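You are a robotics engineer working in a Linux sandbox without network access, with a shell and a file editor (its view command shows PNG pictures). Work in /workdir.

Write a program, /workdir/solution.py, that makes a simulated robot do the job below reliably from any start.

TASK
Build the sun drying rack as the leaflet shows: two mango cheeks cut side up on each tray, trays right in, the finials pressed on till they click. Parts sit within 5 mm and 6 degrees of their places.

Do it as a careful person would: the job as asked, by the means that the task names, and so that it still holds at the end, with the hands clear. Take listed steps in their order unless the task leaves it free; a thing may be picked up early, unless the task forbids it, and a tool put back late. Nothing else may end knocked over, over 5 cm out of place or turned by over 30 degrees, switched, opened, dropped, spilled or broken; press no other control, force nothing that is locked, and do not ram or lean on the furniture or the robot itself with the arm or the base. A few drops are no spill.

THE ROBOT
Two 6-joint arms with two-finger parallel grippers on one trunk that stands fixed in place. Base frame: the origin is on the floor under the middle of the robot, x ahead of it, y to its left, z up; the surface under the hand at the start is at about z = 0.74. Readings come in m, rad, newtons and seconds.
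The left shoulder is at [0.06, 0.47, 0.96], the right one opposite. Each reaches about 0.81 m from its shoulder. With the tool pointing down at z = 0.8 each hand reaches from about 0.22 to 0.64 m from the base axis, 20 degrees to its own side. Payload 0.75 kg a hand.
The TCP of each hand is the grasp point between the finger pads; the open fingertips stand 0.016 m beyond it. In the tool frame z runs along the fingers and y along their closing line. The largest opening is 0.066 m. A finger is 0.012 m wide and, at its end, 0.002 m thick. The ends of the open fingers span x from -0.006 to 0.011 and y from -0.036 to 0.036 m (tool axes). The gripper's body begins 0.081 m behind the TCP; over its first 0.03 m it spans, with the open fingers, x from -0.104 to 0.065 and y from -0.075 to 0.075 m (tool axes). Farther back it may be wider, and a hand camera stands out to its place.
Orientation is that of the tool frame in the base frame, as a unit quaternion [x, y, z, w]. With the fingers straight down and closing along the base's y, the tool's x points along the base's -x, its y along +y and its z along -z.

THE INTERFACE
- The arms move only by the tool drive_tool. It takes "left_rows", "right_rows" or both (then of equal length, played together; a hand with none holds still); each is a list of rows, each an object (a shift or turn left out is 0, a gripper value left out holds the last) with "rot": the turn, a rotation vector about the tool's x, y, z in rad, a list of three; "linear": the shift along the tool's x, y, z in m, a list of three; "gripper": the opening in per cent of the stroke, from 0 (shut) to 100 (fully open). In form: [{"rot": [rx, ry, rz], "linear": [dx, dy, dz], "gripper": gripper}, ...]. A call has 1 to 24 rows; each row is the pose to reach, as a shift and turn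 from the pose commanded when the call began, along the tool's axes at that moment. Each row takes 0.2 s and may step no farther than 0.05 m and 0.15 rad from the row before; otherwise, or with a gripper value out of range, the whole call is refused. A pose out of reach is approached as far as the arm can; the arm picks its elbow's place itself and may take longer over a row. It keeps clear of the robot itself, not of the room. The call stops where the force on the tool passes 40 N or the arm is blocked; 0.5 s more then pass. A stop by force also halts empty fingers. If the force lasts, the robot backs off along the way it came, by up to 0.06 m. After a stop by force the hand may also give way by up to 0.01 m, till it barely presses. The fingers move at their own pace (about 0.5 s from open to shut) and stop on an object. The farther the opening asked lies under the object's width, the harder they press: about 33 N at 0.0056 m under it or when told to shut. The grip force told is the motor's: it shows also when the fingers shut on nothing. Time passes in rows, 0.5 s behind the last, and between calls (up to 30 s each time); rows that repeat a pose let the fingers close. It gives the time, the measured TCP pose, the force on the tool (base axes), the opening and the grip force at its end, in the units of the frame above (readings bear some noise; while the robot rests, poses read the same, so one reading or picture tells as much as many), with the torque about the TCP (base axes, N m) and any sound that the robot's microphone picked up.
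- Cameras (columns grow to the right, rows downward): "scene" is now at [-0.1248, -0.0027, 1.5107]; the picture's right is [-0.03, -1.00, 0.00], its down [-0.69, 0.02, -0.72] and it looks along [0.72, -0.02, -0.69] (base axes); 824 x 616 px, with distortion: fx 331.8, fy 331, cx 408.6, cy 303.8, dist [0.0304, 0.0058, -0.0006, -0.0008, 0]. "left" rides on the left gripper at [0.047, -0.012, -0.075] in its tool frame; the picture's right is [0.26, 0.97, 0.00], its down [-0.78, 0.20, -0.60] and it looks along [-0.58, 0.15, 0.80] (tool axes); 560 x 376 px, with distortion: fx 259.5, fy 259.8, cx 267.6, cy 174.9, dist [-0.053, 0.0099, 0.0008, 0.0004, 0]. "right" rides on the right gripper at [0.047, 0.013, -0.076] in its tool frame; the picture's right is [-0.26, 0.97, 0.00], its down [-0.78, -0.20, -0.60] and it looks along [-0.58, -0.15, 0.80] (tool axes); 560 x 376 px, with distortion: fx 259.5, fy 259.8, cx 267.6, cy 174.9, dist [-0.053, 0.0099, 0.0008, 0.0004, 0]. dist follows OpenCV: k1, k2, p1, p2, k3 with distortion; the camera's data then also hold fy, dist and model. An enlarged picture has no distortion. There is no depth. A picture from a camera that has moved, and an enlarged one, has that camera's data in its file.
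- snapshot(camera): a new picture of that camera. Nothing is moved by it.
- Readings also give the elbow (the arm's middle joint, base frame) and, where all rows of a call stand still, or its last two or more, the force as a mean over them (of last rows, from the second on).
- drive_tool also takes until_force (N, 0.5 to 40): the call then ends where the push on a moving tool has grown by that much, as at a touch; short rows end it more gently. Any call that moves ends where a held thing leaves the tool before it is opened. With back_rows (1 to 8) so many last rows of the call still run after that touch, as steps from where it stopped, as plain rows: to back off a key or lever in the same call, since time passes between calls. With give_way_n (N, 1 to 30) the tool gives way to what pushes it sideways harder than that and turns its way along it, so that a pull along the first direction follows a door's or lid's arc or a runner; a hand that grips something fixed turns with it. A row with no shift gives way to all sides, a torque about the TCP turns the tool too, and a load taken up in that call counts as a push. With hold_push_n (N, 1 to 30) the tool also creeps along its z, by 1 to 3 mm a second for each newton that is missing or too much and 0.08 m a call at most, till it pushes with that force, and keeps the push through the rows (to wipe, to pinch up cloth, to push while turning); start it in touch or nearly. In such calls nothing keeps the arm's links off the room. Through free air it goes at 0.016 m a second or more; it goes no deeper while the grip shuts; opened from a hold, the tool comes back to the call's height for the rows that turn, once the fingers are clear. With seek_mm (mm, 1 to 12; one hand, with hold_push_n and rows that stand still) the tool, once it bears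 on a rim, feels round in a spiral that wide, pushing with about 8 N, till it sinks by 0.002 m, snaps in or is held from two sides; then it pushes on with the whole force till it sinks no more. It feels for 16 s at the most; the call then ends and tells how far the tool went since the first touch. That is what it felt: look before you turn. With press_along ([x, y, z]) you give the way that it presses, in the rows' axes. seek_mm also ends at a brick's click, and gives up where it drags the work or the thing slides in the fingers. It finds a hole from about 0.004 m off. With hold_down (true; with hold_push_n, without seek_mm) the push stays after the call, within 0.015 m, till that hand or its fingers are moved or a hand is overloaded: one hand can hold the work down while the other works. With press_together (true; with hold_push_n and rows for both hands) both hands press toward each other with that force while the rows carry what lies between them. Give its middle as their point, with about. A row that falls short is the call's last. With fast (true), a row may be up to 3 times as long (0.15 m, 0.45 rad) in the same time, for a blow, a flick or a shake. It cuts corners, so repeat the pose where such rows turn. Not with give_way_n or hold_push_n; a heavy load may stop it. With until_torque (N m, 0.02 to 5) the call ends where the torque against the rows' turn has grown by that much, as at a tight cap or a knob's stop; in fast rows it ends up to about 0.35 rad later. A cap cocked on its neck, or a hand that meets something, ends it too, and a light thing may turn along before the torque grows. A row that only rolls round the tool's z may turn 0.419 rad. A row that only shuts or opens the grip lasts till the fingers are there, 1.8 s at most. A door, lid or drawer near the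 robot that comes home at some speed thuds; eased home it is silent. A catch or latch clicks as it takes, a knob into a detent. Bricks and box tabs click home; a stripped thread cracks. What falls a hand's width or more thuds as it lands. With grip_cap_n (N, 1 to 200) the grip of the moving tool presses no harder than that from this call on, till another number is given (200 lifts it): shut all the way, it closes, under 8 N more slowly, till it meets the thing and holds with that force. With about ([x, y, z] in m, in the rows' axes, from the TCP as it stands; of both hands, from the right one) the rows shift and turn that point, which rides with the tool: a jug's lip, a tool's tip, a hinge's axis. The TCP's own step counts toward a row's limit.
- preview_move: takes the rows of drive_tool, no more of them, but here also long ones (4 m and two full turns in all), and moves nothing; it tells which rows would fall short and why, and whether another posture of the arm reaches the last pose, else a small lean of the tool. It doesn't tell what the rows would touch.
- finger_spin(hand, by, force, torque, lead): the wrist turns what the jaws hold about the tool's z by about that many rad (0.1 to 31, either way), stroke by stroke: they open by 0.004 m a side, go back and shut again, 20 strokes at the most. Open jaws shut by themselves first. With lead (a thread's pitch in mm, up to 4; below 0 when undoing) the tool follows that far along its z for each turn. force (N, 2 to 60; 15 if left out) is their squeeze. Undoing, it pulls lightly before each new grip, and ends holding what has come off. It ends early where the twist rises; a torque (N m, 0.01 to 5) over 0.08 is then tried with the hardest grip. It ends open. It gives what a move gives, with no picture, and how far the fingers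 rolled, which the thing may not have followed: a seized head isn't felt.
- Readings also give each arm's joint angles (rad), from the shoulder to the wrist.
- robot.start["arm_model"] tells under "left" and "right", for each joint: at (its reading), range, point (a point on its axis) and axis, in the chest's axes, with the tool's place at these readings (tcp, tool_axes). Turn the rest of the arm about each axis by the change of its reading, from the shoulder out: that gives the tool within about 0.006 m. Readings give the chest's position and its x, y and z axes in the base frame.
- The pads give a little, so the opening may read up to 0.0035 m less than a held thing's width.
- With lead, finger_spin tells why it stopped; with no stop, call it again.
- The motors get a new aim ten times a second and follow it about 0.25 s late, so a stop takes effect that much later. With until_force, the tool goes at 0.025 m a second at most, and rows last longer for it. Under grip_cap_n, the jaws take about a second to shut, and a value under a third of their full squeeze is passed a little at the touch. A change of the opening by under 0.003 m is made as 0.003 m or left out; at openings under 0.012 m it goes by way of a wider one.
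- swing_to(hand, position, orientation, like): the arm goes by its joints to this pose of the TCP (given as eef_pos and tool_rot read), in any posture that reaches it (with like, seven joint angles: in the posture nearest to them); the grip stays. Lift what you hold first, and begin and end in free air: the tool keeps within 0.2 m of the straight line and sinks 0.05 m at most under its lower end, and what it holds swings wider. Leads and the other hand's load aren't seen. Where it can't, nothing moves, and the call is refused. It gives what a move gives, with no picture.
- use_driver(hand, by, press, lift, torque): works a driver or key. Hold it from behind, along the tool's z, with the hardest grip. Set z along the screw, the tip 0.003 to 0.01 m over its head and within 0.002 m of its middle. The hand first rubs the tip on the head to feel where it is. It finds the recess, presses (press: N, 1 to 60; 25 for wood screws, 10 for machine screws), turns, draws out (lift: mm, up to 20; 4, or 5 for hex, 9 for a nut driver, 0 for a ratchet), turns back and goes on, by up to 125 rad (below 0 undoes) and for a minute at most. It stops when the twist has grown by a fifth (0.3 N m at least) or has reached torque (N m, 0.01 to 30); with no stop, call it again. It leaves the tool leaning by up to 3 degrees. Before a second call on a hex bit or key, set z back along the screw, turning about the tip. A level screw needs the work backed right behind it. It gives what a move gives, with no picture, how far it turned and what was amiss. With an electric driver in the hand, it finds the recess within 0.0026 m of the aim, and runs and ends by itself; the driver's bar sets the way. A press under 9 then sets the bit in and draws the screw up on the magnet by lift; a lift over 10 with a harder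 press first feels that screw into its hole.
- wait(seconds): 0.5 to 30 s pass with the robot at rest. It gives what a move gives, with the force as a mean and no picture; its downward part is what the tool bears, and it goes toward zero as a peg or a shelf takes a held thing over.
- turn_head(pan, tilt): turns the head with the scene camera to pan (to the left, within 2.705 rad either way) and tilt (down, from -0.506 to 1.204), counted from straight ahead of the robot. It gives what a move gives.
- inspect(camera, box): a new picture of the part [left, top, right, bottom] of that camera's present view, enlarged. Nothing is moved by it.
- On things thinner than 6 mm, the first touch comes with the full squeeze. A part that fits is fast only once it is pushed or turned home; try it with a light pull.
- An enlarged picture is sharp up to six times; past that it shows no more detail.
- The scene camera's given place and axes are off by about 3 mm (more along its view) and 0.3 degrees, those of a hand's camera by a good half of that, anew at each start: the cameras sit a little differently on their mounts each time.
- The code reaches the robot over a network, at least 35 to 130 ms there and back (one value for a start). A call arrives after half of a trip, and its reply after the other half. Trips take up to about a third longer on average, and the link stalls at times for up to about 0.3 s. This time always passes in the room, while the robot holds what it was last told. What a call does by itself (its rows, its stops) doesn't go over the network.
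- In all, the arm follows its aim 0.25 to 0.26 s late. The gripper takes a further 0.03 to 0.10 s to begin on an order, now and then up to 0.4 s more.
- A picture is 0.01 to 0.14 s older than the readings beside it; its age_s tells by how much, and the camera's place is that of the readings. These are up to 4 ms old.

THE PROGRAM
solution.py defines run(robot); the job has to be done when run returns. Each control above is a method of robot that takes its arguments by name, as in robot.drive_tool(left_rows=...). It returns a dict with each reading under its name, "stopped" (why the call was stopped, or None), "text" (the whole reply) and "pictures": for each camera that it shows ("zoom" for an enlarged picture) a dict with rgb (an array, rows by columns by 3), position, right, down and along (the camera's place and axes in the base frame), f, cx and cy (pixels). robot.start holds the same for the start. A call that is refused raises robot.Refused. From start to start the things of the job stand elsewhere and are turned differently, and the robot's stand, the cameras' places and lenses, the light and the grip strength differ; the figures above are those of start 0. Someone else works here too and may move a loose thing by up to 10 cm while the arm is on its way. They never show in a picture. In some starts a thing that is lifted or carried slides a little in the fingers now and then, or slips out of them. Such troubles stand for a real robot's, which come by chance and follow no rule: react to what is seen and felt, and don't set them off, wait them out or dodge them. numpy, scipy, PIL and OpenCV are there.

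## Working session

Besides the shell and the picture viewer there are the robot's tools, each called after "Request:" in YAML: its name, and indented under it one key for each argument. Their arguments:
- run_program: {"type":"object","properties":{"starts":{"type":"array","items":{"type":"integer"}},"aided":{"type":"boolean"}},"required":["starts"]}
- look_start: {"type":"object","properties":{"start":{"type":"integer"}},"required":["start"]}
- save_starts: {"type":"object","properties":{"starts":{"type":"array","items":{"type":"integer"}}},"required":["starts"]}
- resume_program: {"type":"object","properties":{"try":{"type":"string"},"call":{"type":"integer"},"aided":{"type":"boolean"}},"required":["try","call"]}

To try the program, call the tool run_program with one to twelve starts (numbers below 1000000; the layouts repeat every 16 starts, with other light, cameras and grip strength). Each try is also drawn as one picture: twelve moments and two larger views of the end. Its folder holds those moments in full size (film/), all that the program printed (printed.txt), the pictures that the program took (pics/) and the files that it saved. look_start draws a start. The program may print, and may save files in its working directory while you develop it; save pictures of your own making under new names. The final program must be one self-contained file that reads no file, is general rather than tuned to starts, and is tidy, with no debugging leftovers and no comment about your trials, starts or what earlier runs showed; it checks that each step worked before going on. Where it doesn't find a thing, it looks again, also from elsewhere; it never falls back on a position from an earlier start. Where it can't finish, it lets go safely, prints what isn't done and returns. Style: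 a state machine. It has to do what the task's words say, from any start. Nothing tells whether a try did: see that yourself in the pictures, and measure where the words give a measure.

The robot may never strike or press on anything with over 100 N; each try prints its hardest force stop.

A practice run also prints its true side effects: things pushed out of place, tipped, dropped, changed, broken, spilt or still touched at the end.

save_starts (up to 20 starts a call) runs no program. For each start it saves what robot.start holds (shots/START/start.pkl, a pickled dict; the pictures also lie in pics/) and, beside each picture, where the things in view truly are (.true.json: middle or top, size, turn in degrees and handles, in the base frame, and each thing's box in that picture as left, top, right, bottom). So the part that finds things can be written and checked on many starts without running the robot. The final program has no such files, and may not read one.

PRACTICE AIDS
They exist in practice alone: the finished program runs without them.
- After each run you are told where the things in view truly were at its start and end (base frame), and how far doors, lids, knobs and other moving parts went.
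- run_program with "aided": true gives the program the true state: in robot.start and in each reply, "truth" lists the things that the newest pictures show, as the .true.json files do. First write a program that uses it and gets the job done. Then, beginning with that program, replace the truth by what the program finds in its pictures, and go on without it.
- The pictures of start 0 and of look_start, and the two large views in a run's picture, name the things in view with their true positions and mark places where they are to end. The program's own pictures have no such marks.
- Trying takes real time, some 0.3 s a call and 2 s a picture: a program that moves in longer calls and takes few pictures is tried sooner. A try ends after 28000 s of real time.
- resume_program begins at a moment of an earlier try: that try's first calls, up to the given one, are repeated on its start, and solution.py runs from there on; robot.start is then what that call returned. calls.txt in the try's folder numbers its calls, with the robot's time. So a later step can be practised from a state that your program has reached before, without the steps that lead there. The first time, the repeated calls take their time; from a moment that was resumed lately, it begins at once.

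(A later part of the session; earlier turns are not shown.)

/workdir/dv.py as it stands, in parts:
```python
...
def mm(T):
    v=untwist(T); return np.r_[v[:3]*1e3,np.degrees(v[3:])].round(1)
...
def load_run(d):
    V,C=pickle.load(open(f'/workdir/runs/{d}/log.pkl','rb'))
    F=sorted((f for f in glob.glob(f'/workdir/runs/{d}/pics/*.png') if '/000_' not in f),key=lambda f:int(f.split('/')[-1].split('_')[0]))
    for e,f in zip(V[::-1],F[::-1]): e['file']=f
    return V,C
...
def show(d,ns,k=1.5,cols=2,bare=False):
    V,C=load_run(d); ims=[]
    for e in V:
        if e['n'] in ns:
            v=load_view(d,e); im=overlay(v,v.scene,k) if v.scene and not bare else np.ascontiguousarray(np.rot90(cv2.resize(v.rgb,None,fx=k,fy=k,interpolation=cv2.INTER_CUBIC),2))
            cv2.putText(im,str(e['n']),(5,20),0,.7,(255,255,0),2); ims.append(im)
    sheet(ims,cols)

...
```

Request:
run_program:
  starts: [32,33,34,35,36,37,38,39,40,41,42,43]

```text
start 32: the program ran to its end; ended at 1107 s after 762 calls; force stops 0; side effects: none; picture: runs/030_start32/film.png
truly, at the start (base frame, m): ladder side middle [0.575, -0.157, 0.842], turned -90.0 degrees; ladder side middle [0.575, -0.222, 0.842], turned -90.0 degrees; cane tray middle [0.573, 0.168, 0.757], turned -90.0 degrees; mango cheek middle [0.372, -0.182, 0.759], turned 0.0 degrees; mango cheek middle [0.421, -0.086, 0.759], turned 69.0 degrees; cane tray middle [0.573, 0.333, 0.757], turned -90.0 degrees; mango cheek middle [0.351, -0.283, 0.759], turned -42.0 degrees; mango cheek middle [0.456, -0.256, 0.759], turned -53.0 degrees; cane tray middle [0.411, 0.333, 0.757], turned -90.0 degrees; mango cheek middle [0.383, -0.388, 0.759], turned 6.0 degrees; mango cheek middle [0.477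, -0.393, 0.759], turned 175.0 degrees; net roof middle [0.593, -0.348, 0.763], turned 97.0 degrees; red finial middle [0.375, 0.208, 0.758], turned -90.0 degrees; red finial middle [0.422, 0.209, 0.758], turned -168.0 degrees; red finial middle [0.356, 0.054, 0.758], turned -101.0 degrees; red finial middle [0.457, 0.035, 0.758], turned -112.0 degrees
truly, at the end (base frame, m): ladder side middle [0.571, 0.043, 0.85], turned -90.0 degrees; ladder side middle [0.57, -0.077, 0.851], turned 90.0 degrees; cane tray middle [0.553, -0.016, 0.795], turned -90.0 degrees; mango cheek middle [0.571, -0.044, 0.801], turned 89.0 degrees; cane tray middle [0.553, -0.016, 0.887], turned -90.0 degrees; mango cheek middle [0.569, 0.01, 0.847], turned 90.0 degrees; mango cheek middle [0.569, -0.044, 0.847], turned 90.0 degrees; cane tray middle [0.553, -0.016, 0.841], turned -90.0 degrees; mango cheek middle [0.569, -0.045, 0.893], turned 91.0 degrees; mango cheek middle [0.57, 0.011, 0.893], turned -90.0 degrees; net roof middle [0.571, -0.017, 0.937], turned 90.0 degrees; red finial middle [0.525, 0.048, 0.942], turned -94.0 degrees; red finial middle [0.617, 0.048, 0.942], turned 179.0 degrees; red finial middle [0.616, -0.081, 0.942], turned -101.0 degrees; red finial middle [0.524, -0.081, 0.942], turned -140.0 degrees
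The rack is built.

start 33: the program ran to its end; ended at 1060 s after 772 calls; force stops 0; side effects: none; picture: runs/030_start33/film.png
truly, at the start (base frame, m): ladder side middle [0.525, -0.157, 0.842], turned -90.0 degrees; ladder side middle [0.525, -0.222, 0.842], turned -90.0 degrees; cane tray middle [0.523, 0.168, 0.757], turned -90.0 degrees; mango cheek middle [0.322, -0.182, 0.759], turned 0.0 degrees; mango cheek middle [0.398, -0.073, 0.759], turned -43.0 degrees; cane tray middle [0.523, 0.333, 0.757], turned -90.0 degrees; mango cheek middle [0.322, -0.287, 0.759], turned 5.0 degrees; mango cheek middle [0.397, -0.287, 0.759], turned 0.0 degrees; cane tray middle [0.361, 0.333, 0.757], turned -90.0 degrees; mango cheek middle [0.322, -0.392, 0.759], turned 10.0 degrees; mango cheek middle [0.397, -0.392, 0.759], turned 5.0 degrees; net roof middle [0.559, -0.328, 0.763], turned 9.0 degrees; red finial middle [0.325, 0.208, 0.758], turned -90.0 degrees; red finial middle [0.385, 0.208, 0.758], turned -90.0 degrees; red finial middle [0.31, 0.17, 0.758], turned 127.0 degrees; red finial middle [0.367, 0.076, 0.758], turned -106.0 degrees
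truly, at the end (base frame, m): ladder side middle [0.521, 0.043, 0.85], turned -90.0 degrees; ladder side middle [0.52, -0.077, 0.85], turned 90.0 degrees; cane tray middle [0.503, -0.018, 0.795], turned -90.0 degrees; cane tray middle [0.503, -0.017, 0.887], turned -90.0 degrees; mango cheek middle [0.52, -0.045, 0.847], turned 91.0 degrees; cane tray middle [0.503, -0.018, 0.841], turned -90.0 degrees; mango cheek middle [0.52, 0.013, 0.893], turned 91.0 degrees; mango cheek middle [0.52, -0.042, 0.893], turned 91.0 degrees; net roof middle [0.521, -0.018, 0.937], turned -90.0 degrees; red finial middle [0.567, 0.048, 0.942], turned -84.0 degrees; red finial middle [0.475, 0.048, 0.942], turned -89.0 degrees; red finial middle [0.474, -0.082, 0.942], turned 119.0 degrees; red finial middle [0.566, -0.082, 0.942], turned -113.0 degrees; rack work board middle [0.44, -0.017, 0.752], turned -90.0 degrees
The rack is built.

start 34: the program ran to its end; ended at 1175 s after 801 calls; force stops 0; side effects: none; picture: runs/030_start34/film.png
truly, at the start (base frame, m): ladder side middle [0.575, -0.157, 0.842], turned -90.0 degrees; ladder side middle [0.575, -0.222, 0.842], turned -90.0 degrees; cane tray middle [0.573, 0.168, 0.757], turned -90.0 degrees; mango cheek middle [0.359, -0.188, 0.759], turned 50.0 degrees; mango cheek middle [0.435, -0.098, 0.759], turned 93.0 degrees; cane tray middle [0.573, 0.333, 0.757], turned -90.0 degrees; mango cheek middle [0.372, -0.287, 0.759], turned 5.0 degrees; mango cheek middle [0.453, -0.25, 0.759], turned 167.0 degrees; cane tray middle [0.411, 0.333, 0.757], turned -90.0 degrees; mango cheek middle [0.372, -0.392, 0.759], turned 10.0 degrees; mango cheek middle [0.447, -0.392, 0.759], turned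 5.0 degrees; net roof middle [0.609, -0.338, 0.763], turned -155.0 degrees; red finial middle [0.347, 0.187, 0.758], turned 128.0 degrees; red finial middle [0.435, 0.208, 0.758], turned -90.0 degrees; red finial middle [0.39, 0.088, 0.758], turned 93.0 degrees; red finial middle [0.414, 0.148, 0.758], turned -120.0 degrees
truly, at the end (base frame, m): ladder side middle [0.571, 0.043, 0.85], turned -90.0 degrees; ladder side middle [0.57, -0.077, 0.85], turned 90.0 degrees; cane tray middle [0.553, -0.016, 0.795], turned -90.0 degrees; cane tray middle [0.553, -0.016, 0.887], turned -90.0 degrees; mango cheek middle [0.568, 0.012, 0.847], turned 91.0 degrees; mango cheek middle [0.571, -0.043, 0.847], turned -89.0 degrees; cane tray middle [0.553, -0.016, 0.841], turned -90.0 degrees; mango cheek middle [0.568, 0.01, 0.893], turned 89.0 degrees; mango cheek middle [0.568, -0.046, 0.893], turned 91.0 degrees; net roof middle [0.571, -0.017, 0.937], turned -90.0 degrees; red finial middle [0.525, 0.048, 0.942], turned 119.0 degrees; red finial middle [0.617, 0.048, 0.942], turned -88.0 degrees; red finial middle [0.616, -0.081, 0.942], turned 90.0 degrees; red finial middle [0.524, -0.081, 0.942], turned -13.0 degrees
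trouble 656 press_finial the finial did not click
trouble 667 check_rack a finial is no longer in the rack
trouble 677 search a finial was not found
The rack is built.

start 35: the program ran to its end; ended at 1132 s after 819 calls; force stops 0; side effects: none; picture: runs/030_start35/film.png
truly, at the start (base frame, m): ladder side middle [0.525, -0.207, 0.842], turned -90.0 degrees; ladder side middle [0.525, -0.272, 0.842], turned -90.0 degrees; cane tray middle [0.523, 0.118, 0.757], turned -90.0 degrees; mango cheek middle [0.313, -0.145, 0.759], turned 142.0 degrees; mango cheek middle [0.397, -0.232, 0.759], turned -5.0 degrees; cane tray middle [0.523, 0.283, 0.757], turned -90.0 degrees; mango cheek middle [0.322, -0.337, 0.759], turned 5.0 degrees; mango cheek middle [0.402, -0.368, 0.759], turned 39.0 degrees; cane tray middle [0.361, 0.283, 0.757], turned -90.0 degrees; mango cheek middle [0.322, -0.442, 0.759], turned 10.0 degrees; mango cheek middle [0.404, -0.466, 0.759], turned -9.0 degrees; net roof middle [0.525, -0.409, 0.763], turned -90.0 degrees; red finial middle [0.294, 0.138, 0.758], turned -64.0 degrees; red finial middle [0.385, 0.158, 0.758], turned -90.0 degrees; red finial middle [0.366, -0.006, 0.758], turned -99.0 degrees; red finial middle [0.409, 0.041, 0.758], turned 80.0 degrees
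truly, at the end (base frame, m): ladder side middle [0.514, -0.018, 0.85], turned -81.0 degrees; ladder side middle [0.533, -0.137, 0.85], turned 99.0 degrees; cane tray middle [0.503, -0.081, 0.795], turned -80.0 degrees; cane tray middle [0.507, -0.079, 0.887], turned -81.0 degrees; mango cheek middle [0.526, -0.103, 0.847], turned 99.0 degrees; mango cheek middle [0.518, -0.049, 0.847], turned 98.0 degrees; cane tray middle [0.506, -0.08, 0.841], turned -81.0 degrees; mango cheek middle [0.527, -0.106, 0.893], turned 99.0 degrees; mango cheek middle [0.518, -0.048, 0.893], turned -81.0 degrees; net roof middle [0.523, -0.078, 0.937], turned -81.0 degrees; red finial middle [0.468, -0.02, 0.942], turned -71.0 degrees; red finial middle [0.559, -0.006, 0.942], turned -96.0 degrees; red finial middle [0.579, -0.135, 0.942], turned -97.0 degrees; red finial middle [0.488, -0.149, 0.942], turned 85.0 degrees; rack work board middle [0.44, -0.067, 0.752], turned -90.0 degrees; rack plinth middle [0.523, -0.078, 0.76], turned -81.0 degrees
trouble 818 draw_out the tray's knob is out of reach
trouble 818 draw_out the tray's knob is out of reach
trouble 818 draw_out the tray's knob is out of reach
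trouble 818 draw_out the tray's knob is out of reach
trouble 818 draw_out the tray's knob is out of reach
trouble 818 draw_out the tray's knob is out of reach
trouble 818 draw_out the tray's knob is out of reach
trouble 818 draw_out the tray's knob is out of reach
Not done: tray 1 with its cheeks

start 36: the program ran to its end; ended at 1057 s after 782 calls; force stops 0; side effects: none; picture: runs/030_start36/film.png
truly, at the start (base frame, m): ladder side middle [0.525, -0.207, 0.842], turned -90.0 degrees; ladder side middle [0.525, -0.272, 0.842], turned -90.0 degrees; cane tray middle [0.523, 0.118, 0.757], turned -90.0 degrees; mango cheek middle [0.322, -0.232, 0.759], turned 0.0 degrees; mango cheek middle [0.401, -0.158, 0.759], turned 0.0 degrees; cane tray middle [0.523, 0.283, 0.757], turned -90.0 degrees; mango cheek middle [0.322, -0.337, 0.759], turned 5.0 degrees; mango cheek middle [0.397, -0.337, 0.759], turned 0.0 degrees; cane tray middle [0.361, 0.283, 0.757], turned -90.0 degrees; mango cheek middle [0.315, -0.453, 0.759], turned 100.0 degrees; mango cheek middle [0.418, -0.438, 0.759], turned 178.0 degrees; net roof middle [0.558, -0.388, 0.763], turned 99.0 degrees; red finial middle [0.309, 0.133, 0.758], turned 162.0 degrees; red finial middle [0.407, 0.184, 0.758], turned 17.0 degrees; red finial middle [0.369, 0.03, 0.758], turned 144.0 degrees; red finial middle [0.385, 0.098, 0.758], turned -90.0 degrees
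truly, at the end (base frame, m): ladder side middle [0.521, -0.007, 0.85], turned -90.0 degrees; ladder side middle [0.52, -0.127, 0.85], turned 90.0 degrees; cane tray middle [0.503, -0.066, 0.795], turned -90.0 degrees; mango cheek middle [0.519, -0.094, 0.801], turned 90.0 degrees; cane tray middle [0.503, -0.067, 0.887], turned -90.0 degrees; mango cheek middle [0.523, -0.093, 0.847], turned 90.0 degrees; cane tray middle [0.503, -0.067, 0.841], turned -90.0 degrees; mango cheek middle [0.519, -0.095, 0.893], turned -89.0 degrees; net roof middle [0.521, -0.067, 0.937], turned 90.0 degrees; red finial middle [0.475, -0.002, 0.942], turned 136.0 degrees; red finial middle [0.567, -0.002, 0.942], turned 0.0 degrees; red finial middle [0.566, -0.132, 0.942], turned 136.0 degrees; red finial middle [0.474, -0.131, 0.942], turned -90.0 degrees; rack work board middle [0.44, -0.067, 0.752], turned -90.0 degrees; rack plinth middle [0.52, -0.067, 0.76], turned -90.0 degrees
The rack is built.

start 37: the program ran to its end; ended at 1228 s after 800 calls; force stops 0; side effects: none; picture: runs/030_start37/film.png
truly, at the start (base frame, m): ladder side middle [0.625, -0.207, 0.842], turned -90.0 degrees; ladder side middle [0.625, -0.272, 0.842], turned -90.0 degrees; cane tray middle [0.623, 0.118, 0.757], turned -90.0 degrees; mango cheek middle [0.391, -0.181, 0.759], turned 55.0 degrees; mango cheek middle [0.497, -0.232, 0.759], turned -5.0 degrees; cane tray middle [0.623, 0.283, 0.757], turned -90.0 degrees; mango cheek middle [0.422, -0.337, 0.759], turned 5.0 degrees; mango cheek middle [0.497, -0.337, 0.759], turned 0.0 degrees; cane tray middle [0.461, 0.283, 0.757], turned -90.0 degrees; mango cheek middle [0.411, -0.435, 0.759], turned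 -25.0 degrees; mango cheek middle [0.497, -0.442, 0.759], turned 5.0 degrees; net roof middle [0.662, -0.411, 0.763], turned -157.0 degrees; red finial middle [0.411, 0.166, 0.758], turned -117.0 degrees; red finial middle [0.485, 0.158, 0.758], turned -90.0 degrees; red finial middle [0.447, -0.009, 0.758], turned -87.0 degrees; red finial middle [0.514, 0.065, 0.758], turned -87.0 degrees
truly, at the end (base frame, m): ladder side middle [0.621, -0.007, 0.85], turned -90.0 degrees; ladder side middle [0.621, -0.126, 0.851], turned 90.0 degrees; cane tray middle [0.603, -0.066, 0.795], turned -90.0 degrees; cane tray middle [0.604, -0.066, 0.887], turned -90.0 degrees; mango cheek middle [0.621, -0.093, 0.847], turned 91.0 degrees; cane tray middle [0.603, -0.066, 0.841], turned -90.0 degrees; mango cheek middle [0.619, -0.094, 0.893], turned 90.0 degrees; mango cheek middle [0.622, -0.04, 0.893], turned 91.0 degrees; net roof middle [0.621, -0.066, 0.937], turned -90.0 degrees; red finial middle [0.667, -0.002, 0.942], turned -89.0 degrees; red finial middle [0.575, -0.002, 0.942], turned -99.0 degrees; red finial middle [0.667, -0.131, 0.942], turned -90.0 degrees; red finial middle [0.575, -0.131, 0.942], turned -87.0 degrees; rack work board middle [0.54, -0.067, 0.752], turned -90.0 degrees
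The rack is built.

start 38: the program ran to its end; ended at 1120 s after 783 calls; force stops 0; side effects: none; picture: runs/030_start38/film.png
truly, at the start (base frame, m): ladder side middle [0.575, -0.157, 0.842], turned -90.0 degrees; ladder side middle [0.575, -0.222, 0.842], turned -90.0 degrees; cane tray middle [0.573, 0.168, 0.757], turned -90.0 degrees; mango cheek middle [0.373, -0.15, 0.759], turned 90.0 degrees; mango cheek middle [0.447, -0.182, 0.759], turned -5.0 degrees; cane tray middle [0.573, 0.333, 0.757], turned -90.0 degrees; mango cheek middle [0.359, -0.321, 0.759], turned -95.0 degrees; mango cheek middle [0.447, -0.287, 0.759], turned 0.0 degrees; cane tray middle [0.398, 0.327, 0.757], turned -16.0 degrees; mango cheek middle [0.366, -0.405, 0.759], turned 119.0 degrees; mango cheek middle [0.447, -0.392, 0.759], turned 5.0 degrees; net roof middle [0.603, -0.34, 0.763], turned -149.0 degrees; red finial middle [0.349, 0.215, 0.758], turned -46.0 degrees; red finial middle [0.422, 0.205, 0.758], turned 5.0 degrees; red finial middle [0.363, 0.086, 0.758], turned -24.0 degrees; red finial middle [0.427, 0.035, 0.758], turned -40.0 degrees
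truly, at the end (base frame, m): ladder side middle [0.571, 0.043, 0.85], turned -90.0 degrees; ladder side middle [0.571, -0.077, 0.85], turned 90.0 degrees; cane tray middle [0.553, -0.016, 0.795], turned -90.0 degrees; mango cheek middle [0.57, -0.043, 0.801], turned 90.0 degrees; cane tray middle [0.554, -0.016, 0.887], turned -90.0 degrees; mango cheek middle [0.571, -0.044, 0.847], turned 91.0 degrees; cane tray middle [0.554, -0.016, 0.841], turned -90.0 degrees; mango cheek middle [0.57, 0.013, 0.893], turned 90.0 degrees; mango cheek middle [0.57, -0.044, 0.893], turned 90.0 degrees; net roof middle [0.57, -0.017, 0.937], turned -90.0 degrees; red finial middle [0.617, 0.048, 0.942], turned -11.0 degrees; red finial middle [0.525, 0.048, 0.942], turned 14.0 degrees; red finial middle [0.525, -0.082, 0.942], turned -21.0 degrees; red finial middle [0.617, -0.082, 0.942], turned -32.0 degrees
The rack is built.

start 39: the program ran to its end; ended at 978 s after 696 calls; force stops 0; side effects: none; picture: runs/030_start39/film.png
truly, at the start (base frame, m): ladder side middle [0.575, -0.157, 0.842], turned -90.0 degrees; ladder side middle [0.575, -0.222, 0.842], turned -90.0 degrees; cane tray middle [0.573, 0.168, 0.757], turned -90.0 degrees; mango cheek middle [0.372, -0.182, 0.759], turned 0.0 degrees; mango cheek middle [0.445, -0.157, 0.759], turned 151.0 degrees; cane tray middle [0.573, 0.333, 0.757], turned -90.0 degrees; mango cheek middle [0.372, -0.287, 0.759], turned 5.0 degrees; mango cheek middle [0.447, -0.287, 0.759], turned 0.0 degrees; cane tray middle [0.411, 0.333, 0.757], turned -90.0 degrees; mango cheek middle [0.372, -0.392, 0.759], turned 10.0 degrees; mango cheek middle [0.447, -0.392, 0.759], turned 5.0 degrees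; net roof middle [0.596, -0.357, 0.763], turned -3.0 degrees; red finial middle [0.392, 0.207, 0.758], turned 8.0 degrees; red finial middle [0.432, 0.218, 0.758], turned 17.0 degrees; red finial middle [0.373, 0.074, 0.758], turned 77.0 degrees; red finial middle [0.428, 0.049, 0.758], turned 168.0 degrees
truly, at the end (base frame, m): ladder side middle [0.57, 0.043, 0.85], turned -90.0 degrees; ladder side middle [0.571, -0.077, 0.85], turned 90.0 degrees; cane tray middle [0.553, -0.016, 0.795], turned -90.0 degrees; mango cheek middle [0.569, 0.012, 0.801], turned -90.0 degrees; cane tray middle [0.553, -0.016, 0.887], turned -90.0 degrees; mango cheek middle [0.57, -0.044, 0.847], turned 91.0 degrees; cane tray middle [0.553, -0.016, 0.841], turned -90.0 degrees; mango cheek middle [0.568, 0.011, 0.893], turned 90.0 degrees; mango cheek middle [0.571, -0.043, 0.893], turned 91.0 degrees; net roof middle [0.571, -0.018, 0.937], turned -90.0 degrees; red finial middle [0.524, 0.048, 0.942], turned 1.0 degrees; red finial middle [0.616, 0.048, 0.942], turned 60.0 degrees; red finial middle [0.617, -0.082, 0.942], turned 76.0 degrees; red finial middle [0.525, -0.082, 0.942], turned 175.0 degrees
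The rack is built.

start 40: the program did not end by itself; ended at 89 s after 54 calls; force stops 0; side effects: none; picture: runs/030_start40/film.png
truly, at the start (base frame, m): ladder side middle [0.575, -0.157, 0.842], turned -90.0 degrees; ladder side middle [0.575, -0.222, 0.842], turned -90.0 degrees; cane tray middle [0.573, 0.168, 0.757], turned -90.0 degrees; mango cheek middle [0.402, -0.086, 0.759], turned 153.0 degrees; mango cheek middle [0.447, -0.182, 0.759], turned -5.0 degrees; cane tray middle [0.573, 0.333, 0.757], turned -90.0 degrees; mango cheek middle [0.349, -0.278, 0.759], turned 151.0 degrees; mango cheek middle [0.447, -0.287, 0.759], turned 0.0 degrees; cane tray middle [0.411, 0.333, 0.757], turned -90.0 degrees; mango cheek middle [0.372, -0.392, 0.759], turned 10.0 degrees; mango cheek middle [0.447, -0.392, 0.759], turned 5.0 degrees; net roof middle [0.575, -0.359, 0.763], turned -90.0 degrees; red finial middle [0.36, 0.205, 0.758], turned 95.0 degrees; red finial middle [0.435, 0.208, 0.758], turned -90.0 degrees; red finial middle [0.363, 0.077, 0.758], turned -64.0 degrees; red finial middle [0.423, 0.078, 0.758], turned -134.0 degrees
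truly, at the end (base frame, m): ladder side middle [0.575, -0.157, 0.842], turned -90.0 degrees; ladder side middle [0.575, -0.222, 0.842], turned -90.0 degrees; cane tray middle [0.573, 0.168, 0.757], turned -90.0 degrees; mango cheek middle [0.402, -0.086, 0.759], turned 153.0 degrees; mango cheek middle [0.447, -0.182, 0.759], turned -5.0 degrees; cane tray middle [0.573, 0.333, 0.757], turned -90.0 degrees; mango cheek middle [0.349, -0.278, 0.759], turned 151.0 degrees; mango cheek middle [0.447, -0.287, 0.759], turned 0.0 degrees; cane tray middle [0.411, 0.333, 0.757], turned -90.0 degrees; mango cheek middle [0.372, -0.392, 0.759], turned 10.0 degrees; mango cheek middle [0.447, -0.392, 0.759], turned 5.0 degrees; net roof middle [0.575, -0.359, 0.763], turned -90.0 degrees; red finial middle [0.36, 0.205, 0.758], turned 95.0 degrees; red finial middle [0.435, 0.208, 0.758], turned -90.0 degrees; red finial middle [0.363, 0.077, 0.758], turned -64.0 degrees; red finial middle [0.423, 0.078, 0.758], turned -134.0 degrees

start 41: the program ran to its end; ended at 1030 s after 718 calls; force stops 0; side effects: none; picture: runs/030_start41/film.png
truly, at the start (base frame, m): ladder side middle [0.575, -0.157, 0.842], turned -90.0 degrees; ladder side middle [0.575, -0.222, 0.842], turned -90.0 degrees; cane tray middle [0.573, 0.168, 0.757], turned -90.0 degrees; mango cheek middle [0.391, -0.077, 0.759], turned -90.0 degrees; mango cheek middle [0.447, -0.182, 0.759], turned -5.0 degrees; cane tray middle [0.573, 0.333, 0.757], turned -90.0 degrees; mango cheek middle [0.368, -0.236, 0.759], turned 167.0 degrees; mango cheek middle [0.447, -0.287, 0.759], turned 0.0 degrees; cane tray middle [0.411, 0.333, 0.757], turned -90.0 degrees; mango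 cheek middle [0.363, -0.387, 0.759], turned 112.0 degrees; mango cheek middle [0.447, -0.392, 0.759], turned 5.0 degrees; net roof middle [0.575, -0.359, 0.763], turned -90.0 degrees; red finial middle [0.375, 0.208, 0.758], turned -90.0 degrees; red finial middle [0.435, 0.208, 0.758], turned -90.0 degrees; red finial middle [0.372, 0.097, 0.758], turned 139.0 degrees; red finial middle [0.422, 0.104, 0.758], turned -69.0 degrees
truly, at the end (base frame, m): ladder side middle [0.571, 0.043, 0.85], turned -90.0 degrees; ladder side middle [0.571, -0.077, 0.85], turned 90.0 degrees; cane tray middle [0.553, -0.016, 0.795], turned -90.0 degrees; mango cheek middle [0.57, -0.043, 0.801], turned -91.0 degrees; cane tray middle [0.553, -0.017, 0.887], turned -90.0 degrees; mango cheek middle [0.569, -0.045, 0.847], turned -89.0 degrees; mango cheek middle [0.567, 0.01, 0.847], turned -89.0 degrees; cane tray middle [0.553, -0.017, 0.841], turned -90.0 degrees; mango cheek middle [0.568, -0.043, 0.893], turned 89.0 degrees; mango cheek middle [0.569, 0.01, 0.893], turned 91.0 degrees; net roof middle [0.571, -0.017, 0.937], turned -90.0 degrees; red finial middle [0.525, 0.048, 0.942], turned -85.0 degrees; red finial middle [0.617, 0.048, 0.942], turned -101.0 degrees; red finial middle [0.617, -0.082, 0.942], turned 138.0 degrees; red finial middle [0.525, -0.082, 0.942], turned -72.0 degrees
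The rack is built.

start 42: the program ran to its end; ended at 1088 s after 779 calls; force stops 0; side effects: none; picture: runs/030_start42/film.png
truly, at the start (base frame, m): ladder side middle [0.575, -0.207, 0.842], turned -90.0 degrees; ladder side middle [0.575, -0.272, 0.842], turned -90.0 degrees; cane tray middle [0.573, 0.118, 0.757], turned -90.0 degrees; mango cheek middle [0.386, -0.132, 0.759], turned -37.0 degrees; mango cheek middle [0.452, -0.24, 0.759], turned 129.0 degrees; cane tray middle [0.573, 0.283, 0.757], turned -90.0 degrees; mango cheek middle [0.372, -0.337, 0.759], turned 5.0 degrees; mango cheek middle [0.447, -0.337, 0.759], turned 0.0 degrees; cane tray middle [0.411, 0.283, 0.757], turned -90.0 degrees; mango cheek middle [0.372, -0.442, 0.759], turned 10.0 degrees; mango cheek middle [0.447, -0.442, 0.759], turned 5.0 degrees; net roof middle [0.585, -0.417, 0.763], turned 44.0 degrees; red finial middle [0.391, 0.154, 0.758], turned 37.0 degrees; red finial middle [0.433, 0.181, 0.758], turned 96.0 degrees; red finial middle [0.375, 0.098, 0.758], turned -90.0 degrees; red finial middle [0.407, 0.039, 0.758], turned -84.0 degrees
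truly, at the end (base frame, m): ladder side middle [0.57, -0.006, 0.85], turned -90.0 degrees; ladder side middle [0.571, -0.127, 0.85], turned 90.0 degrees; cane tray middle [0.553, -0.066, 0.795], turned -90.0 degrees; cane tray middle [0.554, -0.066, 0.887], turned -90.0 degrees; mango cheek middle [0.571, -0.093, 0.847], turned 91.0 degrees; cane tray middle [0.553, -0.066, 0.841], turned -90.0 degrees; mango cheek middle [0.571, -0.041, 0.893], turned 90.0 degrees; mango cheek middle [0.571, -0.094, 0.893], turned 91.0 degrees; net roof middle [0.571, -0.067, 0.937], turned 90.0 degrees; red finial middle [0.524, -0.001, 0.942], turned 34.0 degrees; red finial middle [0.616, -0.001, 0.942], turned 107.0 degrees; red finial middle [0.525, -0.131, 0.942], turned -91.0 degrees; red finial middle [0.617, -0.132, 0.942], turned -82.0 degrees; rack work board middle [0.49, -0.067, 0.752], turned -90.0 degrees; rack plinth middle [0.57, -0.067, 0.76], turned -90.0 degrees
The rack is built.

start 43: the program ran to its end; ended at 1171 s after 801 calls; force stops 0; side effects: none; picture: runs/030_start43/film.png
truly, at the start (base frame, m): ladder side middle [0.575, -0.157, 0.842], turned -90.0 degrees; ladder side middle [0.575, -0.222, 0.842], turned -90.0 degrees; cane tray middle [0.573, 0.168, 0.757], turned -90.0 degrees; mango cheek middle [0.372, -0.182, 0.759], turned 0.0 degrees; mango cheek middle [0.454, -0.129, 0.759], turned 0.0 degrees; cane tray middle [0.573, 0.333, 0.757], turned -90.0 degrees; mango cheek middle [0.372, -0.287, 0.759], turned 5.0 degrees; mango cheek middle [0.447, -0.287, 0.759], turned 0.0 degrees; cane tray middle [0.411, 0.333, 0.757], turned -90.0 degrees; mango cheek middle [0.353, -0.421, 0.759], turned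 -48.0 degrees; mango cheek middle [0.447, -0.392, 0.759], turned 5.0 degrees; net roof middle [0.634, -0.367, 0.763], turned 17.0 degrees; red finial middle [0.356, 0.215, 0.758], turned 162.0 degrees; red finial middle [0.435, 0.208, 0.758], turned -90.0 degrees; red finial middle [0.412, 0.11, 0.758], turned 131.0 degrees; red finial middle [0.447, 0.047, 0.758], turned -76.0 degrees
truly, at the end (base frame, m): ladder side middle [0.571, 0.043, 0.85], turned -90.0 degrees; ladder side middle [0.571, -0.076, 0.851], turned 90.0 degrees; cane tray middle [0.553, -0.016, 0.795], turned -90.0 degrees; cane tray middle [0.554, -0.016, 0.887], turned -90.0 degrees; mango cheek middle [0.57, -0.045, 0.847], turned 91.0 degrees; cane tray middle [0.553, -0.016, 0.841], turned -90.0 degrees; mango cheek middle [0.569, 0.01, 0.893], turned 89.0 degrees; mango cheek middle [0.571, -0.044, 0.893], turned 91.0 degrees; net roof middle [0.571, -0.016, 0.937], turned 90.0 degrees; red finial middle [0.617, 0.048, 0.942], turned -162.0 degrees; red finial middle [0.525, 0.048, 0.942], turned -86.0 degrees; red finial middle [0.525, -0.081, 0.942], turned 119.0 degrees; red finial middle [0.617, -0.08, 0.942], turned -83.0 degrees
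trouble 133 move_aside the finial is not where it was
The rack is built.
```

```bash
cd /workdir; ls runs/030_start40 runs/030_start40/pics | head -50 | tr '\n' ' '; echo; cat runs/030_start40/printed.txt | tail -20; cat runs/030_start40/log.txt | tail -20; tail -3 runs/030_start40/calls.txt | cut -c1-300; grep -h rss runs/030*/log.txt | tr '\n' ' '; free -m
```

```text
runs/030_start40: calls.txt ck_0000_survey.pkl film film.png log.txt pics printed.txt solution.py  runs/030_start40/pics: 000_left.json 000_left.png 000_right.json 000_right.png 000_scene.json 000_scene.png 005_left.json 005_left.png 008_left.json 008_left.png 010_left.json 010_left.png 013_left.json 013_left.png 015_left.json 015_left.png 018_left.json 018_left.png 022_left.json 022_left.png 024_left.json 024_left.png 027_left.json 027_left.png 029_left.json 029_left.png 032_left.json 032_left.png 034_left.json 034_left.png 038_right.json 038_right.png 040_right.json 040_right.png 043_right.json 043_right.png 045_right.json 045_right.png 048_right.json 
== checkpoint 0 survey t 0.0 0
  guess ladder [581.1 -151.4 750.0 | 0.0 0.0 0.2] 1294 0.73
  guess ladder [581.0 -151.5 750.0 | -0.0 0.0 -179.8] 1344 0.62
  guess ladder [580.9 -216.6 750.0 | 0.0 0.0 0.1] 940 0.8
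  guess ladder [580.9 -216.6 750.0 | -0.0 0.0 -179.9] 972 0.66
  guess base [576.2 -15.9 748.0 | 0.0 0.0 0.0] 890 0.94
  guess roof [581.3 -358.8 748.0 | 0.0 0.0 0.1] 599 0.85
  guess tray [415.8 334.9 748.0 | -0.0 0.0 0.2] 678 0.93
  guess tray [577.7 169.7 748.0 | -0.0 -0.0 0.0] 660 0.94
  guess tray [577.3 334.8 748.0 | -0.0 -0.0 0.2] 733 0.88
  guess finial [439.8 209.8 748.0 | 0.0 -0.0 -4.6] 173 0.99
  guess finial [364.9 206.7 748.0 | -0.0 -0.0 -9.7] 178 0.99
  guess finial [428.1 79.7 748.0 | -0.0 -0.0 -48.1] 169 0.99
  guess cheek [452.2 -180.9 748.0 | -0.0 -0.0 84.5] 219 0.99
  guess cheek [406.9 -85.1 748.0 | -0.0 -0.0 64.2] 223 0.96
  guess finial [368.0 78.4 748.0 | -0.0 -0.0 -16.5] 171 1.0
  guess cheek [452.7 -391.3 748.0 | 0.0 -0.0 -84.9] 232 0.97
  guess cheek [452.7 -286.1 748.0 | 0.0 -0.0 -90.8] 239 0.94
  guess cheek [354.7 -278.0 748.0 | 0.0 -0.0 59.8] 286 0.98
  guess cheek [377.7 -391.5 748.0 | 0.0 0.0 -80.5] 260 0.99
52 86.0 s drive_tool
53 86.0 s snapshot
54 89.1 s drive_tool
   rss 448    rss 396    rss 445    rss 445    rss 448    rss 436    rss 464    rss 401    rss 453    rss 448    rss 447    rss 446    rss 446                total        used        free      shared  buff/cache   available
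Mem:            3984         357        3658          13         185        3627
Swap:              0           0           0
```

```bash
cd /workdir && grep -n "checkpoint\| base \[" runs/030_start35/log.txt | sed 's/moved.* base/base/' | cut -c1-120 | awk 'NR>=1' | tail -75
```

```text
1:== checkpoint 0 survey t 0.0 0
6:  guess base [522.3 -66.2 748.0 | -0.0 0.0 0.1] 886 0.84
21:== checkpoint 54 stand_ladder t 88.6 221
28:  measure 68 568 0.82 base [-0.3 -0.3 -0.0 | 0.0 -0.0 -0.1]
40:== checkpoint 88 stand_ladder t 152.3 283
50:  measure 115 533 0.76 base [-1.2 -0.3 -0.0 | 0.0 -0.0 -0.3]
62:== checkpoint 131 move_aside t 210.1 355
72:== checkpoint 147 move_aside t 232.0 378
82:== checkpoint 164 slide_in t 254.4 398
97:  measure 198 166 0.88 base [-0.4 0.4 -0.0 | 0.0 -0.0 -0.2]
120:== checkpoint 233 draw_out t 333.8 490
131:== checkpoint 250 lay_cheek t 358.3 517
143:== checkpoint 266 lay_cheek t 384.6 540
155:== checkpoint 284 slide_in t 414.9 571
161:  measure 298 156 0.82 base [-0.2 0.2 -0.0 | 0.0 -0.0 -0.1]
177:== checkpoint 318 slide_in t 455.0 624
193:  measure 353 164 0.76 base [0.4 0.3 -0.0 | 0.0 -0.0 -0.1]
221:== checkpoint 396 draw_out t 546.4 725
232:== checkpoint 417 lay_cheek t 577.3 756
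244:== checkpoint 433 lay_cheek t 603.5 782
256:== checkpoint 449 slide_in t 626.6 806
262:  measure 463 150 0.84 base [0.1 0.0 -0.0 | 0.0 -0.0 -0.0]
277:== checkpoint 481 slide_in t 668.4 860
294:  measure 517 153 0.68 base [3.4 -10.4 -0.0 | 0.0 -0.0 8.5]
308:== checkpoint 534 draw_out t 747.1 961
318:== checkpoint 552 lay_cheek t 774.7 988
330:== checkpoint 570 lay_cheek t 802.1 1014
341:== checkpoint 588 slide_in t 829.3 1039
347:  measure 601 122 0.87 base [3.2 -10.3 -0.0 | 0.0 -0.0 8.5]
362:== checkpoint 624 lay_roof t 864.5 1083
368:  measure 636 147 0.78 base [3.1 -10.2 -0.0 | 0.0 -0.0 8.4]
383:== checkpoint 660 set_finial t 908.7 1144
389:  measure 672 28 0.85 base [2.8 -9.1 -0.0 | 0.0 -0.0 8.5]
401:== checkpoint 690 press_finial t 944.5 1184
406:== checkpoint 698 set_finial t 958.3 1197
413:  measure 710 32 0.74 base [2.4 -9.2 -0.0 | 0.0 -0.0 8.3]
422:== checkpoint 720 press_finial t 987.8 1226
428:== checkpoint 730 set_finial t 1007.1 1247
434:  measure 742 27 0.83 base [2.7 -9.7 -0.0 | 0.0 -0.0 8.3]
445:== checkpoint 758 press_finial t 1038.7 1280
451:== checkpoint 768 set_finial t 1054.8 1295
457:  measure 779 29 0.75 base [2.8 -10.4 -0.0 | 0.0 -0.0 8.3]
469:== checkpoint 798 press_finial t 1088.1 1329
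476:== checkpoint 808 check_rack t 1105.5 1347
479:== checkpoint 818 draw_out t 1125.7 1363
481:== checkpoint 818 recover t 1125.7 1363
482:== checkpoint 818 draw_out t 1125.7 1363
484:== checkpoint 818 recover t 1125.7 1363
485:== checkpoint 818 draw_out t 1125.7 1363
487:== checkpoint 818 recover t 1125.7 1363
488:== checkpoint 818 draw_out t 1125.7 1363
490:== checkpoint 818 recover t 1125.7 1363
491:== checkpoint 818 draw_out t 1125.7 1363
493:== checkpoint 818 recover t 1125.7 1363
494:== checkpoint 818 draw_out t 1125.7 1363
496:== checkpoint 818 recover t 1125.7 1363
497:== checkpoint 818 draw_out t 1125.7 1363
499:== checkpoint 818 recover t 1125.7 1363
500:== checkpoint 818 draw_out t 1125.7 1363
502:== checkpoint 818 recover t 1125.7 1363
```

```bash
cd /workdir && sed -n 262,306p runs/030_start35/log.txt | cut -c1-200; sed -n 476,479p runs/030_start35/log.txt | cut -c1-900; cat t24.py
```

```text
  measure 463 150 0.84 moved [-0.4 0.9 -4.5 | -0.1 5.2 0.0] bias [0.5 -0.8 0.5 | 0.1 -0.1 -0.1] base [0.1 0.0 -0.0 | 0.0 -0.0 -0.0]
   fits [(81, 0.84), (81, 0.84)]
  measure 468 81 0.84 moved [-0.9 -0.2 -0.4 | 0.0 0.1 -0.1] bias [-0.3 -0.7 0.2 | -0.1 -0.0 -0.0]
  align [-0.4 -0.5 -0.2 | -0.0 0.0 -0.1] ['[-0.5 66.3 10.3 | -0.3 -0.0 0.1]', '[-0.3 -64.6 10.4 | -0.5 0.3 -179.6]']
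   fits [(68, 0.77), (69, 0.74)]
  measure 471 68 0.77 moved [0.4 -0.4 0.0 | -0.2 -0.1 -0.2] bias [0.2 -0.3 -0.2 | 0.0 0.1 -0.1]
  in -0.075 [-75.4 0.6 7.3 | 0.3 -0.3 -0.3] [-6.5, -8.6, -0.5]
   fits [(38, 0.7), (34, 0.81)]
  measure 474 34 0.81 moved [-0.3 -0.4 0.1 | -0.2 0.1 0.3] bias [-0.0 0.2 0.1 | 0.1 0.1 0.1]
  in -0.012 [-13.2 1.0 6.2 | 0.0 -0.1 0.0] [-4.7, -5.8, -0.7]
   fits [(43, 0.65), (42, 0.62)]
  measure 477 43 0.65 moved [0.4 -0.2 -0.1 | -0.1 -0.1 -0.1] bias [-0.4 0.4 0.5 | 0.1 0.1 0.0]
  in 0 [-0.7 2.1 4.0 | 0.3 -0.4 -0.3] [-8.0, -10.4, -0.8]
   fits [(103, 0.7), (104, 0.69)]
  confirm 481 tray 103 0.7 [-1.0 1.1 0.2 | -0.1 -0.1 0.3]
== checkpoint 481 slide_in t 668.4 860
pick tray left grasp [-59.3 0.0 21.7 | 0.0 160.0 0.0]
  recheck 483 tray 67 0.99 [0.3 0.5 0.0 | -0.0 -0.0 0.1]
  at grasp [1.2 -0.3 0.4 | -0.1 0.2 0.2]
  closed 0.019 31.0 [0.8 -0.4 0.5 | -0.1 0.2 0.2]
  bare 490 3944 3944 0
   fits [(19, 0.07), (19, 0.44)]
  measure 495 19 0.44 moved [0.4 -1.0 10.1 | -0.1 -8.2 -0.4] bias [0.4 -0.5 -0.7 | 0.0 -0.0 -0.0]
  lowered [2.5 0.3 7.2 | -0.3 -0.0 0.6] [-0.9, 2.8, 15.4]
   fits [(55, 0.22), (57, 0.95)]
  recheck 503 tray 57 0.95 [6.6 19.2 0.0 | -0.0 -0.0 16.4]
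  put [8.8 19.5 0.0 | -0.0 -0.0 17.0]
pick tray right grasp [-59.3 0.0 21.7 | 0.0 160.0 0.0]
  recheck 506 tray 68 0.94 [1.6 -1.0 0.0 | -0.0 -0.0 0.1]
  at grasp [-1.0 -1.6 0.4 | 0.2 -0.1 -0.1]
  closed 0.019 31.2 [-1.3 -1.2 0.9 | 0.2 -0.1 -0.1]
   fits [(154, 0.47), (153, 0.68)]
  measure 517 153 0.68 moved [0.4 1.5 -2.5 | 0.5 3.3 0.3] bias [1.0 -1.2 -0.1 | -0.0 0.0 -0.2] base [3.4 -10.4 -0.0 | 0.0 -0.0 8.5]
  measure 521 87 0.94 moved [-0.1 -0.2 -0.8 | 0.1 0.2 0.0] bias [0.5 -0.5 -0.0 | -0.1 -0.2 -0.1]
  align [-0.5 0.4 -1.0 | 0.2 0.4 -0.0] ['[-0.0 66.4 10.3 | 0.6 -0.0 0.2]', '[-0.4 -64.5 10.4 | -0.5 -1.1 -179.4]']
   fits [(97, 0.68), (98, 0.71)]
  measure 524 97 0.68 moved [-0.0 -0.7 0.8 | -0.3 -0.8 -0.4] bias [0.3 -0.2 -0.2 | 0.0 0.0 -0.0]
  in -0.075 [-74.5 -0.6 4.3 | -0.2 -0.7 -0.3] [-6.4, -7.7, -1.3]
   fits [(72, 0.82), (74, 0.82)]
  measure 527 72 0.82 moved [-0.7 -0.6 -0.6 | -0.3 0.1 -0.3] bias [-0.5 0.2 -0.3 | -0.1 0.1 0.0]
  in -0.012 [-12.2 -0.0 2.1 | -0.1 0.0 0.1] [-7.9, -8.4, -1.5]
   fits [(67, 0.83), (67, 0.82)]
  measure 530 67 0.83 moved [0.1 -0.0 0.1 | 0.0 -0.0 -0.0] bias [-0.3 0.1 -0.2 | -0.1 0.1 0.1]
  in 0 [-0.5 -0.2 0.6 | -0.2 0.1 0.1] [-9.1, -9.5, -1.0]
   fits [(132, 0.79), (133, 0.79)]
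== checkpoint 808 check_rack t 1105.5 1347
   fits [(371, 0.77), (371, 0.77)]
  rack 818 [3.3 -9.9 -0.0 | 0.0 -0.0 8.4] [('ladder', 331, 0.69, '[-0.1 65.6 9.3 | 0.2 -0.0 0.1]'), ('ladder', 337, 0.73, '[-0.2 -65.4 9.5 | -0.3 -0.1 -179.6]'), ('roof', 468, 0.78, '[-1.0 -0.1 174.1 | 0.1 0.2 0.3]'), ('tray', 205, 0.82, '[-17.5 0.5 83.8 | -0.0 -0.1 0.1]'), ('tray', 212, 0.93, '[-21.5 -0.3 37.8 | -0.1 0.0 1.2]'), ('tray', 223, 0.84, '[-17.3 0.6 129.9 | -0.1 -0.1 0.0]'), ('finial', 111, 0.9, '[46.1 65.6 183.6 | 0.0 0.2 -0.0]'), ('finial', 121, 0.86, '[-46.3 65.3 184.5 | 3.4 0.5 0.0]'), ('finial', 120, 0.79, '[-45.6 -65.3 183.9 | -0.2 0.0 0.0]'), ('finial', 110, 0.86, '[46.8 -64.9 183.2 | 0.0 0.1 0.0]')]
== checkpoint 818 draw_out t 1125.7 1363
from dv import *
def trace(d,a,b):
    V,C=load_run(d); last={}
    for n,name,kw,r in C:
        if name=='drive_tool':
            h='left' if 'left_rows' in kw else 'right'; rows=kw[h+'_rows']; T=tool_in(r,h)
            if a<=n<=b and h in last:
                cmd=last[h][:3,:3]@np.array(rows[-1]['linear'])*1e3
                print(n,h,len(rows),'cmd',cmd.round(1),'got',((T[:3,3]-last[h][:3,3])*1e3).round(1),'z',round(T[2,3]*1e3,1),'F',r[h+'_wrist_force'],'open',r[h+'_opening'],r.get('heard') or '')
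            last[h]=T
        elif a<=n<=b: print(n,name,kw.get('camera'))
if __name__=='__main__': trace(sys.argv[1],int(sys.argv[2]),int(sys.argv[3]))
```

```bash
cd /workdir && python3 t24.py 030_start35 483 504 && python3 -c "
from dv import *
show('030_start35',[483,490,495,503,506,514,516],1.2,3)
V,C=load_run('030_start35')
for e in V:
    if e['n'] in(495,503):
        for k,T in e['scene']:
            if k in('tray','base','finial'): print(e['n'],k,mm(T))
"
```

```text
483 snapshot left
484 left 4 cmd [  2.2   2.4 -37.4] got [  1.3   0.4 -25. ] z 788.5 F [-6.4, 3.1, 3.0] open 0.0338 
485 left 1 cmd [0.8 1.8 0.6] got [2.6 0.  0.8] z 789.3 F [-7.1, 3.7, 2.1] open 0.0338 
486 left 6 cmd [  5.3   0.3 -19.8] got [  4.    2.5 -20.5] z 768.8 F [-6.1, 3.2, 3.5] open 0.0338 
487 left 1 cmd [-0. -0. -0.] got [ 0.5  0.  -0.1] z 768.7 F [-6.8, 3.2, 3.0] open 0.019 
488 left 5 cmd [ 5.3 -2.  45.6] got [ 1.  -0.5 29.4] z 798.1 F [-0.7, 0.4, -7.1] open 0.019 
489 right 17 cmd [-168.4 -160.4   21.3] got [-164.2 -155.9   28.6] z 922.7 F [5.3, 9.0, -1.0] open 0.0658 
490 inspect right
491 right 12 cmd [  64.9 -132.9   95.1] got [  65.  -134.9   96.2] z 1018.9 F [7.4, 3.9, 3.1] open 0.0658 
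492 right 2 cmd [ 0.8 -1.4 -0.1] got [-0.2 -1.2  0. ] z 1018.9 F [7.0, 3.8, 3.4] open 0.0658 
493 left 24 cmd [-186.3 -334.1    3.3] got [-172.9 -327.1   12.2] z 810.3 F [-4.4, 19.7, 1.7] open 0.0211 
494 left 4 cmd [ 16.8 -14.3 -24.9] got [  5.4 -19.3 -24.7] z 785.6 F [-10.6, 20.3, 3.2] open 0.0221 
495 snapshot left
496 left 9 cmd [  0.8  -1.9 -13.9] got [  3.1  -3.3 -10.5] z 775.1 F [-10.0, 22.1, 2.2] open 0.0221 
497 left 1 cmd [-1.8 -0.7 -1.2] got [ 0.4  0.2 -0.4] z 774.7 F [-9.9, 21.5, 3.1] open 0.0221 
498 left 1 cmd [-4.2  1.3 -4.5] got [-0.2 -0.4  0. ] z 774.7 F [-4.8, 10.8, 7.2] open 0.0224 
499 left 1 cmd [ 1.4 -8.5 27.2] got [-1.   0.2  0.5] z 775.2 F [-3.1, 9.0, -3.5] open 0.0224 
500 left 3 cmd [ -4.8   8.4 -34. ] got [-0.4 -1.8 -0.5] z 774.7 F [-0.9, 2.8, 15.4] open 0.0224 
501 left 1 cmd [0. 0. 0.] got [-2.  -1.9 -7.2] z 767.5 F [1.3, -3.5, 3.3] open 0.0273 
502 left 7 cmd [ -1.3 -11.7  70.3] got [-4.  -4.2 37.2] z 804.7 F [-0.2, 2.6, -4.8] open 0.0273 
503 snapshot left
504 left 21 cmd [ 43.4 426.9 210.5] got [ 44.  426.7 214.8] z 1019.5 F [6.3, -3.3, 3.7] open 0.0273 
495 base [522.4 -67.1 748.    0.    0.    0. ]
495 tray [504.4 -66.  832.2  -0.1  -0.1   0.3]
495 tray [504.5 -66.4 785.7  -0.1  -0.    0.1]
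495 tray [357.3 -60.8 776.5   0.2  -9.1   2.5]
495 finial [386.3 158.5 748.   -0.   -0.  -32.4]
495 finial [295.2 138.3 748.    0.   -0.  -61.1]
495 finial [410.3  41.6 748.   -0.   -0.  -54.3]
495 finial [360.3  37.8 748.    0.   -0.  -45. ]
503 base [522.4 -67.1 748.    0.    0.    0. ]
503 tray [504.4 -66.  832.2  -0.1  -0.1   0.3]
503 tray [504.5 -66.4 785.7  -0.1  -0.    0.1]
503 tray [364.2 -47.7 748.   -0.   -0.   17.1]
503 finial [386.3 158.5 748.   -0.   -0.  -32.4]
503 finial [295.2 138.3 748.    0.   -0.  -61.1]
503 finial [410.3  41.6 748.   -0.   -0.  -54.3]
503 finial [360.3  37.8 748.    0.   -0.  -45. ]
```

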